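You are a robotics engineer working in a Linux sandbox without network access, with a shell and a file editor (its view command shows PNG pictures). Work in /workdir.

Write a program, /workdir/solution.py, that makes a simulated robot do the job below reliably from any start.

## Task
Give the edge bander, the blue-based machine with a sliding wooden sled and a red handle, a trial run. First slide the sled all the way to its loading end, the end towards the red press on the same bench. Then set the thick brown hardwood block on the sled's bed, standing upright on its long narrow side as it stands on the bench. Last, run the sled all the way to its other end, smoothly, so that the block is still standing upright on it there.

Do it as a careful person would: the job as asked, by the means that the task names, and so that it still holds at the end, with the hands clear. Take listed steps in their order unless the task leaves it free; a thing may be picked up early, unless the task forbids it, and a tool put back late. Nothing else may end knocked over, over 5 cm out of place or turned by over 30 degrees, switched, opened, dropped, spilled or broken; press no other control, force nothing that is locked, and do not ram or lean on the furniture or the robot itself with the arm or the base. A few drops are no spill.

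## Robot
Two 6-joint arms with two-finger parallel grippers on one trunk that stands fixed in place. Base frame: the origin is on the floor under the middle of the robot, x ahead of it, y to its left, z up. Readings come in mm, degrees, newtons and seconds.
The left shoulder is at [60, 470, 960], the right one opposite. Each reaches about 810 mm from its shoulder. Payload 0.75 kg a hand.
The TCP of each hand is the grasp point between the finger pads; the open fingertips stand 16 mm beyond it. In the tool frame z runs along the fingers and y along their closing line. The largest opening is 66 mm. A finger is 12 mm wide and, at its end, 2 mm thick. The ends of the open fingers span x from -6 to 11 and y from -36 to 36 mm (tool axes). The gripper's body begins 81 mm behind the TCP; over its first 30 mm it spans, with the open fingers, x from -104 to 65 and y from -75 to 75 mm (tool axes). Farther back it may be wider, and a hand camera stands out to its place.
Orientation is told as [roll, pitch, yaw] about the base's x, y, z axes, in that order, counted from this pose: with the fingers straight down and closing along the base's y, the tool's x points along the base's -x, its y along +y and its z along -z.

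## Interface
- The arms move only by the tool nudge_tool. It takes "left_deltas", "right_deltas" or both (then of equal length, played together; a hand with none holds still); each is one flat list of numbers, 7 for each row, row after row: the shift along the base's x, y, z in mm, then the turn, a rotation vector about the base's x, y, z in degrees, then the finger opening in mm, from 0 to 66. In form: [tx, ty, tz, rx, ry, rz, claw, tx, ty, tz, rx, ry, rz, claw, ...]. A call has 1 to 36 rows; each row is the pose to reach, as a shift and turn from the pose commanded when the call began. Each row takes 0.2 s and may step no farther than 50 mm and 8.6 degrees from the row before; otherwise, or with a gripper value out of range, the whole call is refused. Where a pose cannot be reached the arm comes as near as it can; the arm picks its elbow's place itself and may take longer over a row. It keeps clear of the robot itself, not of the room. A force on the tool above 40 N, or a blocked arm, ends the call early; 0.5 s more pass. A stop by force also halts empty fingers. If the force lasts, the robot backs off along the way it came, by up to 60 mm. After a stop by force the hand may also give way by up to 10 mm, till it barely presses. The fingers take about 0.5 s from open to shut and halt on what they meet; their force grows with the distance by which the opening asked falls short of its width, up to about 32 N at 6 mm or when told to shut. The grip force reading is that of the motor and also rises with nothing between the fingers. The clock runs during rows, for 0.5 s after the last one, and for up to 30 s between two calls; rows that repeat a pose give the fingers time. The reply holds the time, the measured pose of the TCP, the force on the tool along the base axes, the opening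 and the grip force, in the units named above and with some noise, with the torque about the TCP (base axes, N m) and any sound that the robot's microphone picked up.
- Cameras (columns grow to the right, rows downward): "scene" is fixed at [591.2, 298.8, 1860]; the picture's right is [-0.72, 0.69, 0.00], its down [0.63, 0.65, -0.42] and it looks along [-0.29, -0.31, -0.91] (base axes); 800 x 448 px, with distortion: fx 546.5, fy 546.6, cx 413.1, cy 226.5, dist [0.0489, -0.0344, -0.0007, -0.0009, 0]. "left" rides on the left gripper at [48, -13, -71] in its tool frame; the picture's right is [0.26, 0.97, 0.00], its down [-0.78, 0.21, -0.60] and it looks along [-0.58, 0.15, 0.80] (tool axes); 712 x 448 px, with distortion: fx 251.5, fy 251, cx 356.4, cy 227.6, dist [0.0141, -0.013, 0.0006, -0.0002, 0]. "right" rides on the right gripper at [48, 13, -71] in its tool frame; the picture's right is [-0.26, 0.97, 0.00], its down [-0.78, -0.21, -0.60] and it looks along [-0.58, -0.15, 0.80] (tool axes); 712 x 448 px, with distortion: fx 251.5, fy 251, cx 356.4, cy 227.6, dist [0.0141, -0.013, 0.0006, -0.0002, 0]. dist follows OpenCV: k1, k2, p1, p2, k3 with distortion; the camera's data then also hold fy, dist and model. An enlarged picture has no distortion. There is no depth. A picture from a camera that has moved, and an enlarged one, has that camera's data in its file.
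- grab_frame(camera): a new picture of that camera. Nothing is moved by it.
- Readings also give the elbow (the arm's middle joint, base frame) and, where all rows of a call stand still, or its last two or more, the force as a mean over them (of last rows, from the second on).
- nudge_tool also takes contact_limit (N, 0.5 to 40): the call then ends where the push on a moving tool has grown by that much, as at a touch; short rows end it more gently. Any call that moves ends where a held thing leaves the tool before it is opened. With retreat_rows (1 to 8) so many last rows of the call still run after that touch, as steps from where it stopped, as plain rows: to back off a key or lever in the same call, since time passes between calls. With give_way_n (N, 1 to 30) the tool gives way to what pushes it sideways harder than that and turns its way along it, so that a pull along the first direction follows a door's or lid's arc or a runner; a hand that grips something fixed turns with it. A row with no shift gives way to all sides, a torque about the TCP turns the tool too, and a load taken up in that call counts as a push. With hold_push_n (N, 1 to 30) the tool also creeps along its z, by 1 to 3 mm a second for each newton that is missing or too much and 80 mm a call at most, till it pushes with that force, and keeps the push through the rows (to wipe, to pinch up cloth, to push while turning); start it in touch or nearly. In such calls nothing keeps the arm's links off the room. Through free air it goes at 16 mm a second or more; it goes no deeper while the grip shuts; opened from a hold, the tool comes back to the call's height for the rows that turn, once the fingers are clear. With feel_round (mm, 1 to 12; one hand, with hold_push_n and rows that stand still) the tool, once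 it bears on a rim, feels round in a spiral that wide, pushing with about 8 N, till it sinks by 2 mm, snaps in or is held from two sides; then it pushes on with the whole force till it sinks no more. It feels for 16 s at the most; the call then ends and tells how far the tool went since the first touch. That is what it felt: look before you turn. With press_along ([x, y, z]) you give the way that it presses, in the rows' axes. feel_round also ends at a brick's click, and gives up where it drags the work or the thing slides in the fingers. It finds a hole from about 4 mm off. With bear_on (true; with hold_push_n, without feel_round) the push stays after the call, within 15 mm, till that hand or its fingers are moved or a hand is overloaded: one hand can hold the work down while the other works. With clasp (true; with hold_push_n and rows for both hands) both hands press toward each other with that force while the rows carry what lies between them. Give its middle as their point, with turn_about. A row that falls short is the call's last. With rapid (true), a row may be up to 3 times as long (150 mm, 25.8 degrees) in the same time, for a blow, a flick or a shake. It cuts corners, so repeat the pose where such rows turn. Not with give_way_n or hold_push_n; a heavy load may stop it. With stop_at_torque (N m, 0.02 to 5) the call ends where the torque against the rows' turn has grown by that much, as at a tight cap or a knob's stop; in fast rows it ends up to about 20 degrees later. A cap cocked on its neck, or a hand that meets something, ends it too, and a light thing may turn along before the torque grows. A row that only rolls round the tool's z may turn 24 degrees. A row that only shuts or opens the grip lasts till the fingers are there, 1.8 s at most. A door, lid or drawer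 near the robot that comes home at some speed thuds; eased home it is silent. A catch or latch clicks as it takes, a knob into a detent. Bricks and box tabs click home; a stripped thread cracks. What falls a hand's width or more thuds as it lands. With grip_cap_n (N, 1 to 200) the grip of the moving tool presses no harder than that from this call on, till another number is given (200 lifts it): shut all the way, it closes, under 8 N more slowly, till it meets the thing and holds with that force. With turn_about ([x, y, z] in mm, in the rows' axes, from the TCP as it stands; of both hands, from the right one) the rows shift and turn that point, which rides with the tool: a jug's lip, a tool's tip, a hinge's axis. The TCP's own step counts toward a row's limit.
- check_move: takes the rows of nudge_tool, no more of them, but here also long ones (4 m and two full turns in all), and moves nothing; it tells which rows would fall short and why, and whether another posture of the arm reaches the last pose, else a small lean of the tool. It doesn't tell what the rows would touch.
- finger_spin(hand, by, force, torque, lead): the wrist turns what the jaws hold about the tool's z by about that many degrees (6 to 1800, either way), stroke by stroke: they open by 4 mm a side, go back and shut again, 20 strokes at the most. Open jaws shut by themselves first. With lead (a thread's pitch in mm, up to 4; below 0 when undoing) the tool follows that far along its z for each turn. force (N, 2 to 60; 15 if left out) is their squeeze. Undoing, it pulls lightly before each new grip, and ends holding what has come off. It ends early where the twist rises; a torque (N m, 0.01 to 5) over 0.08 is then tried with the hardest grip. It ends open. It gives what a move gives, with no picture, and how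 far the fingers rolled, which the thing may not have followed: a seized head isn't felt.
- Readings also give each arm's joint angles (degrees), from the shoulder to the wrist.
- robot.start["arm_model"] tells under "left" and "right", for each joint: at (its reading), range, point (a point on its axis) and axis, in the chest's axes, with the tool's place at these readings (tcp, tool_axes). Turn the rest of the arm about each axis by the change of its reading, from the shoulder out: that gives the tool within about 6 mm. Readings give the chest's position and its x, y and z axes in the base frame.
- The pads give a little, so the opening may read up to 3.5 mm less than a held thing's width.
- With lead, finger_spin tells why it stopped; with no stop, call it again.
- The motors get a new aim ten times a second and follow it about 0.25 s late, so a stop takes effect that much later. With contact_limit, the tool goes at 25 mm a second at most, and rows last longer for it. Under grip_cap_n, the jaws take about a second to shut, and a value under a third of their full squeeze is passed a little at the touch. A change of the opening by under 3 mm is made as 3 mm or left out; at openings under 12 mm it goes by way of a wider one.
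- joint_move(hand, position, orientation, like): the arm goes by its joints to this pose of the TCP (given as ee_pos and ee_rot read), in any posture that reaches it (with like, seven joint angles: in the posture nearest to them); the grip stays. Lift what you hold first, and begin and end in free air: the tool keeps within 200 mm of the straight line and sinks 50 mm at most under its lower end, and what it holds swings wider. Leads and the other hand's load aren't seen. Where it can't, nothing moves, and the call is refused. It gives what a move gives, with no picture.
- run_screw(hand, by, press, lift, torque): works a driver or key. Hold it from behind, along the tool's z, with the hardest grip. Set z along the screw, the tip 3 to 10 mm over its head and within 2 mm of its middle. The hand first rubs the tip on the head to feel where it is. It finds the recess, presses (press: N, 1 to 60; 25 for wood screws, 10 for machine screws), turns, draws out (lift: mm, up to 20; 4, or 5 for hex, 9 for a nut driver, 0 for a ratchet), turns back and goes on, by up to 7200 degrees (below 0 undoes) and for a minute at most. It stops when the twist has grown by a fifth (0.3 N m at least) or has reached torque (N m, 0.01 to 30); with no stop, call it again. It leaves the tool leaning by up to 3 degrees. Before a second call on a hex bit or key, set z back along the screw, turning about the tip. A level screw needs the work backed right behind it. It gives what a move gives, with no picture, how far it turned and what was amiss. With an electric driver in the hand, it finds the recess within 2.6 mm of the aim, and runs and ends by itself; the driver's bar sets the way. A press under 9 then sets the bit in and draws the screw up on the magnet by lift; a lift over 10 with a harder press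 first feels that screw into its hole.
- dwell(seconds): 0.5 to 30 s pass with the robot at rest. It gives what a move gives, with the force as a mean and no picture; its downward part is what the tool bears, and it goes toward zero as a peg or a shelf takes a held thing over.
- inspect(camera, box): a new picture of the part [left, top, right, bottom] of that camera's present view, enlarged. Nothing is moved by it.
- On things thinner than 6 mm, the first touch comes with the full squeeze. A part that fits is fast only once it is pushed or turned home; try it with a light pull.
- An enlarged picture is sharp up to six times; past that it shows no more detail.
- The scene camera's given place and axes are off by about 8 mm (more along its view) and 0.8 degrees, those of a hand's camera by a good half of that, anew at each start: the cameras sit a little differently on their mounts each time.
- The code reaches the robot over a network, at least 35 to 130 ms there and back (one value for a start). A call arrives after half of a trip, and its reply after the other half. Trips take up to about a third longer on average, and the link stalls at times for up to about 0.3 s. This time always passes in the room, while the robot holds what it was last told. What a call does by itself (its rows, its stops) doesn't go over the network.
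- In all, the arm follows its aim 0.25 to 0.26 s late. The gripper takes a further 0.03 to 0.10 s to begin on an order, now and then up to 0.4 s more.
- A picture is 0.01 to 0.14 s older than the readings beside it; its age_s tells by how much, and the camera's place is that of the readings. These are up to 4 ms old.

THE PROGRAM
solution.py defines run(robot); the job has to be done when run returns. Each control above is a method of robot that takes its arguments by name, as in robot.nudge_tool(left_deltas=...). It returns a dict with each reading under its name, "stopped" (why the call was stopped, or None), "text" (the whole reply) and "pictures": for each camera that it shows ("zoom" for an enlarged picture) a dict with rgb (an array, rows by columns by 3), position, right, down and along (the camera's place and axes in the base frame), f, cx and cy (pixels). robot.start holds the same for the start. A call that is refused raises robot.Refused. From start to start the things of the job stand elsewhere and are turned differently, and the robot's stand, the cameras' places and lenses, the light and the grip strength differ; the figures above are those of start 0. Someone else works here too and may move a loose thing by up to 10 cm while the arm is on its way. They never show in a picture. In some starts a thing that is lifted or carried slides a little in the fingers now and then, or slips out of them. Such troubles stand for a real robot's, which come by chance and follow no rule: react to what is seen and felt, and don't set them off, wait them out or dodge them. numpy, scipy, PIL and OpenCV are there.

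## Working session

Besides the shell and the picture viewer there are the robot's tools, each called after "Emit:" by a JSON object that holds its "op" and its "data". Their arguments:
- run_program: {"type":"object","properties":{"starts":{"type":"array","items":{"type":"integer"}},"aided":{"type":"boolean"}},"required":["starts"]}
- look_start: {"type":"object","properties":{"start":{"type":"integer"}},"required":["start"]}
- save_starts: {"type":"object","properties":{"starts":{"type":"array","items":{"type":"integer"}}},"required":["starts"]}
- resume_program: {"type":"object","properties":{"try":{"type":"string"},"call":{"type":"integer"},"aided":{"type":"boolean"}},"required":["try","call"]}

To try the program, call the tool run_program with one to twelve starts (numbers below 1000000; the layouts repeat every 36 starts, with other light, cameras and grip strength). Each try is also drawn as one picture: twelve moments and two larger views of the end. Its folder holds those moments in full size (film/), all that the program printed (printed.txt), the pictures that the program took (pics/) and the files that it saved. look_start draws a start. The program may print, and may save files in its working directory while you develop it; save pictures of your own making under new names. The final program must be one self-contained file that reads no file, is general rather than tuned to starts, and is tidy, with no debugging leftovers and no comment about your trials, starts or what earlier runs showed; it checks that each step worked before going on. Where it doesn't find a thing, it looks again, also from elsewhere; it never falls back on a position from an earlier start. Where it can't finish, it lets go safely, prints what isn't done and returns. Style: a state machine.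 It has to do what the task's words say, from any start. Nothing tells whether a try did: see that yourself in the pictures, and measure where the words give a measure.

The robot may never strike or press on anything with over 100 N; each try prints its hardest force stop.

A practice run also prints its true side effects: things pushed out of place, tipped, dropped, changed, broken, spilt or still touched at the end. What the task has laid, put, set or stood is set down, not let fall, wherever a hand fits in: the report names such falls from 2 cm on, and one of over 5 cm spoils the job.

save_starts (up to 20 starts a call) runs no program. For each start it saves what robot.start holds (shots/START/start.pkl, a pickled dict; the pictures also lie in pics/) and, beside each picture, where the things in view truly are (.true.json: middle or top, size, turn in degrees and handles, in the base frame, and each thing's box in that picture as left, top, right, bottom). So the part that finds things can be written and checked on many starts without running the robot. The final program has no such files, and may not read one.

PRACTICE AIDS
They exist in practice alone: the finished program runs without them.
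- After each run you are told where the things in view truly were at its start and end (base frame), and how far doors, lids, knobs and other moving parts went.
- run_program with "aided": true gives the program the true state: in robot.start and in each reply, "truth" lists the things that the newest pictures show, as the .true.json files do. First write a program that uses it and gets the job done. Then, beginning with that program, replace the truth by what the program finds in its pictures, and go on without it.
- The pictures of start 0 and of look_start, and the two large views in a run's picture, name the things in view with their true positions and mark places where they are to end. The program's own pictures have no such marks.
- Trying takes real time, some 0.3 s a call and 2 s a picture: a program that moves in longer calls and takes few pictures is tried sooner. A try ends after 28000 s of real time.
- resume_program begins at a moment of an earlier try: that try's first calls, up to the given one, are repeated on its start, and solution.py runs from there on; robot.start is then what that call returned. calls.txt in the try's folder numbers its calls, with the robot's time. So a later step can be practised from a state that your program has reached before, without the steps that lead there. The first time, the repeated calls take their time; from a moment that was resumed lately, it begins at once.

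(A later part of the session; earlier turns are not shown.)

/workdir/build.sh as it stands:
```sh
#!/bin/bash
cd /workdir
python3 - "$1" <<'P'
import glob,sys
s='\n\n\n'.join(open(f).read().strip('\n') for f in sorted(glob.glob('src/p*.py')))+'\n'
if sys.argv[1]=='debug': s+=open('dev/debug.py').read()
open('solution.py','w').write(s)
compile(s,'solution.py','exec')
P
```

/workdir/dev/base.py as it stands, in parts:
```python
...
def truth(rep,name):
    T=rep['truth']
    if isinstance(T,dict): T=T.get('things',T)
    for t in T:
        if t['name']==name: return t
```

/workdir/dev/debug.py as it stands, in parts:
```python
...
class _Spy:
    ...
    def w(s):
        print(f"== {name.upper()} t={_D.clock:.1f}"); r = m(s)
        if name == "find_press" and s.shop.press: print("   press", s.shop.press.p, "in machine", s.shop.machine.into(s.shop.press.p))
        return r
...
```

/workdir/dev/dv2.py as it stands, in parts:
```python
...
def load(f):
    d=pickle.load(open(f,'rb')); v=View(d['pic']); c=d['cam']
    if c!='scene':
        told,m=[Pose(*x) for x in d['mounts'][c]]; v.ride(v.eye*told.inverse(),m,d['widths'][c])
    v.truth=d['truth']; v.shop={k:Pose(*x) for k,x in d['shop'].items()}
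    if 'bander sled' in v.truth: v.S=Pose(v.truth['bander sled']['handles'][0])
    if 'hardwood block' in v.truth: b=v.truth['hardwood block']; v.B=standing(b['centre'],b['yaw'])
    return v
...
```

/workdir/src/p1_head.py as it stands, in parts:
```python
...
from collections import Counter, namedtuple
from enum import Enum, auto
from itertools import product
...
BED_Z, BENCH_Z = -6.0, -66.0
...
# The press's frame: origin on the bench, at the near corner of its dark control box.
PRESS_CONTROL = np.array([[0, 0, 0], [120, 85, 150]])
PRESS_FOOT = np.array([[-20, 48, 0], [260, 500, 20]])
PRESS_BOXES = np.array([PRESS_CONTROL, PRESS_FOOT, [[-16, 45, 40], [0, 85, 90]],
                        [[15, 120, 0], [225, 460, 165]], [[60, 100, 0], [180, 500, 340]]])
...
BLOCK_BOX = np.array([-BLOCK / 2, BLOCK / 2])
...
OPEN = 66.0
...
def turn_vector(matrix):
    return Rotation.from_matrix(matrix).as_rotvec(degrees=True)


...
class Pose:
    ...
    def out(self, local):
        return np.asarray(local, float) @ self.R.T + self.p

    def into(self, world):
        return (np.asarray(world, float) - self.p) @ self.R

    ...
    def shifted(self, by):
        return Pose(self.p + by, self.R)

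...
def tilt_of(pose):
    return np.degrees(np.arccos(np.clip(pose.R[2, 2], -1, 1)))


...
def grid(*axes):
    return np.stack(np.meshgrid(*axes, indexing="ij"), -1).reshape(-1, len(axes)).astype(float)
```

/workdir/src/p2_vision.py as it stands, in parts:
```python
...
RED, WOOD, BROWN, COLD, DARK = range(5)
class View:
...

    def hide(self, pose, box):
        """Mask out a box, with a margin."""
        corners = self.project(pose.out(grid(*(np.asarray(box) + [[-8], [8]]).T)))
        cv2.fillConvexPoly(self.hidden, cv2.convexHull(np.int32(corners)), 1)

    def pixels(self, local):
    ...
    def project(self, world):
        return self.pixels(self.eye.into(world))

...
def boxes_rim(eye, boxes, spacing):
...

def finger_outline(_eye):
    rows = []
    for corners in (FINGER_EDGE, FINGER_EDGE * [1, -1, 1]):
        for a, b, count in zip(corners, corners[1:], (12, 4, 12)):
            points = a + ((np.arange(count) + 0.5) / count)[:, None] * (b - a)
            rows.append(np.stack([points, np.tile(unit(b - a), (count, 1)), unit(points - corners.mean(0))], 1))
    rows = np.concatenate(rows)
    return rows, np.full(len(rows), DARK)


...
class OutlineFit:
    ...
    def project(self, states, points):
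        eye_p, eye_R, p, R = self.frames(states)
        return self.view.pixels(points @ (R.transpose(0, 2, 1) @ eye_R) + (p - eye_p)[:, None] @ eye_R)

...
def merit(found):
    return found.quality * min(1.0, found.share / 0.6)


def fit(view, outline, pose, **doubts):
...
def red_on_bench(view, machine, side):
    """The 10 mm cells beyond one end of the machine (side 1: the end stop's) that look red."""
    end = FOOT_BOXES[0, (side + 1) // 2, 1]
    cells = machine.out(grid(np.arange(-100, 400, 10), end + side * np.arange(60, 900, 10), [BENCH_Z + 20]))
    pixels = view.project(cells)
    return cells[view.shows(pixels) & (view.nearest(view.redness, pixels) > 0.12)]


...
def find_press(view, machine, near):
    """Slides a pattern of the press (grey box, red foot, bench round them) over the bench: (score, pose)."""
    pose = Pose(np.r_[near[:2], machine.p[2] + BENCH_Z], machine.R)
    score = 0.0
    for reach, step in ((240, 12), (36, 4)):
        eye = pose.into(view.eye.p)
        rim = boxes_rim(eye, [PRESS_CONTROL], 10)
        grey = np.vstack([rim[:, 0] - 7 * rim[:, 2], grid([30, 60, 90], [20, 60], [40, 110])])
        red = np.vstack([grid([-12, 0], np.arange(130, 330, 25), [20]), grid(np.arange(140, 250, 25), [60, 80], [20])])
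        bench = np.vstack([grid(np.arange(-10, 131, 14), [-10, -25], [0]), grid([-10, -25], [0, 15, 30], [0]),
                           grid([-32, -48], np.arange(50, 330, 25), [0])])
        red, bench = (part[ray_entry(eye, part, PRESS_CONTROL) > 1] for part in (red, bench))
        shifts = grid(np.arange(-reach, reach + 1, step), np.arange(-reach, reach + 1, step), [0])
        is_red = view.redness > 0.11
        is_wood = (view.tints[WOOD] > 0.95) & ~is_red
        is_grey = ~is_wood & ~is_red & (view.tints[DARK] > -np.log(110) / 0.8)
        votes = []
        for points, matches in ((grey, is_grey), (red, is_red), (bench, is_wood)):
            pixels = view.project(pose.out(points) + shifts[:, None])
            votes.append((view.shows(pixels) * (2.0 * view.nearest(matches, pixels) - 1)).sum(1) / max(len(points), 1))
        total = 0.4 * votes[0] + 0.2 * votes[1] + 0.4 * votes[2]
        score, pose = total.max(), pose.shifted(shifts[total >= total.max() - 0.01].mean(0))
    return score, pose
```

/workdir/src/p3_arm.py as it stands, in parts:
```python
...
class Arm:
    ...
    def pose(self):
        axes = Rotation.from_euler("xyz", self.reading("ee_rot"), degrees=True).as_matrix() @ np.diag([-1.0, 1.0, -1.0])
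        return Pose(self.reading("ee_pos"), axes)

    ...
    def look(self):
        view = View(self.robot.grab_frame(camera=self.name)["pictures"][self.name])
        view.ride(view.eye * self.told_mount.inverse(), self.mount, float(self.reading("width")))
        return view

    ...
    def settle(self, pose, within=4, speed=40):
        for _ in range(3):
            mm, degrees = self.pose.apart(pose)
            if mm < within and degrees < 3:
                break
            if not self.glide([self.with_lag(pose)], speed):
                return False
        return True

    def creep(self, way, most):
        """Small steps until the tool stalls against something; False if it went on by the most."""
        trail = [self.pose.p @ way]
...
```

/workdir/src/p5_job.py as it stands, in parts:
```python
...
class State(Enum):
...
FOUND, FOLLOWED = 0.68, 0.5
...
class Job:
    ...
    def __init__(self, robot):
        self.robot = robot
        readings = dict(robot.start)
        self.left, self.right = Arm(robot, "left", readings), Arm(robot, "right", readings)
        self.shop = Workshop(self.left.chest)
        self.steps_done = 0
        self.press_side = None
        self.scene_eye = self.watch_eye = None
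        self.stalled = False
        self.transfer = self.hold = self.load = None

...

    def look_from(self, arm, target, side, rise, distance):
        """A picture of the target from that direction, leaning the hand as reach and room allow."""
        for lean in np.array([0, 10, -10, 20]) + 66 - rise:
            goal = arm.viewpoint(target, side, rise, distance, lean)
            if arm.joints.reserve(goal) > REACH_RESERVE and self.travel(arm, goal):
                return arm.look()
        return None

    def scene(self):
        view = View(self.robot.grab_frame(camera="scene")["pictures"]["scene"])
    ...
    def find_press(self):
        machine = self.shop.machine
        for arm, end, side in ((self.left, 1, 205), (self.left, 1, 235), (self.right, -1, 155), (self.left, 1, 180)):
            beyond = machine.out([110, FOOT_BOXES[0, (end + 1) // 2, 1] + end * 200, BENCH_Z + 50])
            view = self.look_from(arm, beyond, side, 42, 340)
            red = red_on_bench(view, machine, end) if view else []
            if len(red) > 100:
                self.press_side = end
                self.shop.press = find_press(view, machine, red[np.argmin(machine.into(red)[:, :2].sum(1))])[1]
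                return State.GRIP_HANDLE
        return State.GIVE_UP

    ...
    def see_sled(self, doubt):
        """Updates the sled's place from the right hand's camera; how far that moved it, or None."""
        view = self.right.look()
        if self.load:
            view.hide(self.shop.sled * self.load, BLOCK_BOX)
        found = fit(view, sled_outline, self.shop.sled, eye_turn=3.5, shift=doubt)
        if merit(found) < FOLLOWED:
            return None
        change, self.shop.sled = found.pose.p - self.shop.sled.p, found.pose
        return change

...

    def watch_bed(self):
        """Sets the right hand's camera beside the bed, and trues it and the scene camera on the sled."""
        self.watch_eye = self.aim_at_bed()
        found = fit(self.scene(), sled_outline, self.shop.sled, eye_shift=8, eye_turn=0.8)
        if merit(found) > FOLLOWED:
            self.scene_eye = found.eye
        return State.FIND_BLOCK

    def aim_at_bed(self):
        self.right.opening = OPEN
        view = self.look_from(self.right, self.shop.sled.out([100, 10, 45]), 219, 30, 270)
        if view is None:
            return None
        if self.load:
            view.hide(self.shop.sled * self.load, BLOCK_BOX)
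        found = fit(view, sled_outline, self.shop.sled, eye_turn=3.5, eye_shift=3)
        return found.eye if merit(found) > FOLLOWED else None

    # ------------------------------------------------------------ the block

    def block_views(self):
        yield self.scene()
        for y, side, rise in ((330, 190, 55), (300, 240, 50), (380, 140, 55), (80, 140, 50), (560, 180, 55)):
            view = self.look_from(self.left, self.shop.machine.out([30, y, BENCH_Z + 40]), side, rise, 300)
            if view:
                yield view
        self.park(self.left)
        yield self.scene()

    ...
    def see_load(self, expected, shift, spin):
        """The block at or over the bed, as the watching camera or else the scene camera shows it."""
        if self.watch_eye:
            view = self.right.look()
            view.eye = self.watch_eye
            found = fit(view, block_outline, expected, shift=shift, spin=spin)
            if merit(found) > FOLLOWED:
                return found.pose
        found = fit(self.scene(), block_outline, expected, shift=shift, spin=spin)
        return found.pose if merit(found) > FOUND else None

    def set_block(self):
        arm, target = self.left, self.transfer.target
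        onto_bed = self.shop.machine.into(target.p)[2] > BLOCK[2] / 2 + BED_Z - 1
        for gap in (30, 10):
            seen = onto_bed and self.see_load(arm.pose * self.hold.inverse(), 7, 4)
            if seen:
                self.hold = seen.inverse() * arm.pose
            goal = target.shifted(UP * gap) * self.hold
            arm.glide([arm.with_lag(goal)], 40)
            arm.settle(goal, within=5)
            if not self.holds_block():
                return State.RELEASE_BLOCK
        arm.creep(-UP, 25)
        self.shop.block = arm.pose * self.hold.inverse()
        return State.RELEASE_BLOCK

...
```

```bash
cd /workdir; export OMP_NUM_THREADS=1; python3 - <<'E'
p='src/p1_head.py'; s=open(p).read()
s=s.replace("[[0, 0, 0], [120, 85, 150]]","[[0, 0, 0], [120, 90, 149]]").replace("[[-16, 45, 40], [0, 85, 90]]","[[-18, 50, 45], [0, 80, 85]]")
open(p,'w').write(s)
p='src/p2_vision.py'; s=open(p).read()
s=s.replace('''def finger_outline(''','''def control_outline(eye):
    rows = boxes_rim(eye, [PRESS_CONTROL], 4)
    return rows, np.full(len(rows), COLD)


def finger_outline(''')
s=s.replace('''    """Slides a pattern of the press (grey box, red foot, bench round them) over the bench: (score, pose)."""''','''    """Slides a pattern of the press (grey box, red foot, bench round them) over the bench, then fits the box."""''')
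s=s.replace("    score = 0.0\n    for reach, step in","    for reach, step in")
s=s.replace('''        score, pose = total.max(), pose.shifted(shifts[total >= total.max() - 0.01].mean(0))
    return score, pose''','''        pose = pose.shifted(shifts[total >= total.max() - 0.01].mean(0))
    doubts = dict(eye_turn=3, shift=(20, 20, 8)) if view.tool else dict(shift=(8, 8, 3))
    return fit(view, control_outline, pose, **doubts)''')
open(p,'w').write(s)

p='src/p5_job.py'; s=open(p).read()
s=s.replace("self.scene_eye = self.watch_eye = None","self.scene_eye = None")
s=s.replace('''                self.shop.press = find_press(view, machine, red[np.argmin(machine.into(red)[:, :2].sum(1))])[1]
                return State.GRIP_HANDLE''','''                found = find_press(view, machine, red[np.argmin(machine.into(red)[:, :2].sum(1))])
                if merit(found) > FOLLOWED:
                    self.shop.press = found.pose
                    return State.GRIP_HANDLE''')
s=s.replace("((self.left, 1, 205), (self.left, 1, 235), (self.right, -1, 155), (self.left, 1, 180))","((self.left, 1, 215), (self.left, 1, 245), (self.left, 1, 180), (self.right, -1, 145))")
s=s.replace("+ end * 200, BENCH_Z + 50])","+ end * 270, BENCH_Z + 75])").replace("side, 42, 340)","side, 38, 300)")
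a=s.index("    def watch_bed(self):"); b=s.index("    # ------------------------------------------------------------ the block")
s=s[:a]+'''    def watch_bed(self):
        """Sets the right hand's camera beside the bed, and trues the scene camera on the sled."""
        self.aim_at_bed()
        found = fit(self.scene(), sled_outline, self.shop.sled, eye_shift=8, eye_turn=0.8)
        if merit(found) > FOLLOWED:
            self.scene_eye = found.eye
        return State.FIND_BLOCK

    def aim_at_bed(self):
        self.right.opening = OPEN
        return self.aim_camera(self.right, self.shop.sled.out([100, 10, 60]), 219, 32, 270)

'''+s[b:]
s=s.replace('''    def look_from(self, arm, target, side, rise, distance):
        """A picture of the target from that direction, leaning the hand as reach and room allow."""''','''    def aim_camera(self, arm, target, side, rise, distance):
        """Brings a hand's camera to that side of the target, leaning the hand as reach and room allow."""''')
s=s.replace('''                return arm.look()
        return None

    def scene''','''                return True
        return False

    def scene''')
s=s.replace('''            view = self.look_from(arm, beyond, side, 38, 300)
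            red = red_on_bench(view, machine, end) if view else []
''','''            if not self.aim_camera(arm, beyond, side, 38, 300):
                continue
            view = arm.look()
            red = red_on_bench(view, machine, end)
''')
s=s.replace('''            view = self.look_from(self.left, self.shop.machine.out([30, y, BENCH_Z + 40]), side, rise, 300)
            if view:
                yield view''','''            if self.aim_camera(self.left, self.shop.machine.out([30, y, BENCH_Z + 40]), side, rise, 300):
                yield self.left.look()''')
a=s.index("        if self.watch_eye:"); b=s.index("    def set_block(self):")
s=s[:a]+'''        for look, doubts in ((self.right.look, dict(eye_turn=3.5, eye_shift=3)), (self.scene, dict(eye_shift=3, eye_turn=0.3))):
            view = look()
            sled = fit(view.without(expected, BLOCK_BOX), sled_outline, self.shop.sled, **doubts)
            if merit(sled) > FOLLOWED:
                view.eye = sled.eye
                found = fit(view, block_outline, expected, shift=shift, spin=spin)
                if merit(found) > 0.58:
                    return found.pose
        return None

'''+s[b:]
s=s.replace("        self.watch_eye = self.aim_at_bed()\n","        self.aim_at_bed()\n")
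s=s.replace("            view.hide(self.shop.sled * self.load, BLOCK_BOX)","            view = view.without(self.shop.sled * self.load, BLOCK_BOX)")
open(p,'w').write(s)
p='src/p2_vision.py'; s=open(p).read()
s=s.replace('''    def hide(self, pose, box):
        """Mask out a box, with a margin."""
        corners = self.project(pose.out(grid(*(np.asarray(box) + [[-8], [8]]).T)))
        cv2.fillConvexPoly(self.hidden, cv2.convexHull(np.int32(corners)), 1)
''','''    def without(self, pose, box):
        """This view with a box masked out."""
        corners = self.project(pose.out(grid(*(box + [[-5], [5]]).T)))
        view = copy(self)
        view.hidden = cv2.fillConvexPoly(self.hidden.copy(), cv2.convexHull(np.int32(corners)), 1)
        return view
''')
open(p,'w').write(s)
p='src/p1_head.py'; s=open(p).read()
s=s.replace("from enum","from copy import copy\nfrom enum")
open(p,'w').write(s)
E
cd dev; cat > dbg3.py <<'E'
from dv2 import *
v=load('../runs/007_start10/v01left.pkl'); M=v.shop['machine']; red=red_on_bench(v,M,1); print(len(red))
f=find_press(v,M,red[np.argmin(M.into(red)[:,:2].sum(1))]); print(f.quality,f.share,f.pose.p-v.S.p-[92,570,-66],turn_vector(f.eye.R@v.eye.R.T))
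for n in ('10','11','12'):
    v=load(f'../runs/007_start10/v{n}right.pkl'); S=v.shop['sled']
    for m in (0,1):
        s=fit(v.without(v.B,BLOCK_BOX) if m else v,sled_outline,S,eye_turn=3.5,eye_shift=3); w=copy(v); w.eye=s.eye
        b=fit(w,block_outline,v.B.shifted([3,3,3]),shift=7,spin=4); print(n,m,'%.2f %.2f | %.2f'%(s.quality,s.share,b.quality),(b.pose.p-S.p)-(v.B.p-v.S.p),'%.1f'%tilt_of(b.pose),v.truth['hardwood block']['tilt'])
E
python3 dbg3.py; cd ..; ./build.sh debug
```

```text
472
0.5467625899280576 0.7808988764044944 [-18.4 -16.6   0.6] [ 1.9  1.5 -2.2]
10 0 0.70 0.96 | 0.73 [ 4.2  3.6 -2.8] 1.6 4
10 1 0.89 0.75 | 0.73 [ 4.2  3.6 -2.8] 1.6 4
11 0 0.69 0.96 | 0.73 [ 3.8  3.  -3.4] 1.0 2
11 1 0.88 0.74 | 0.73 [ 3.8  3.  -3.4] 1.0 2
12 0 0.69 0.97 | 0.88 [ 2.8  2.8 -2.5] 0.5 0
12 1 0.86 0.75 | 0.88 [ 2.8  2.8 -2.4] 0.4 0
```

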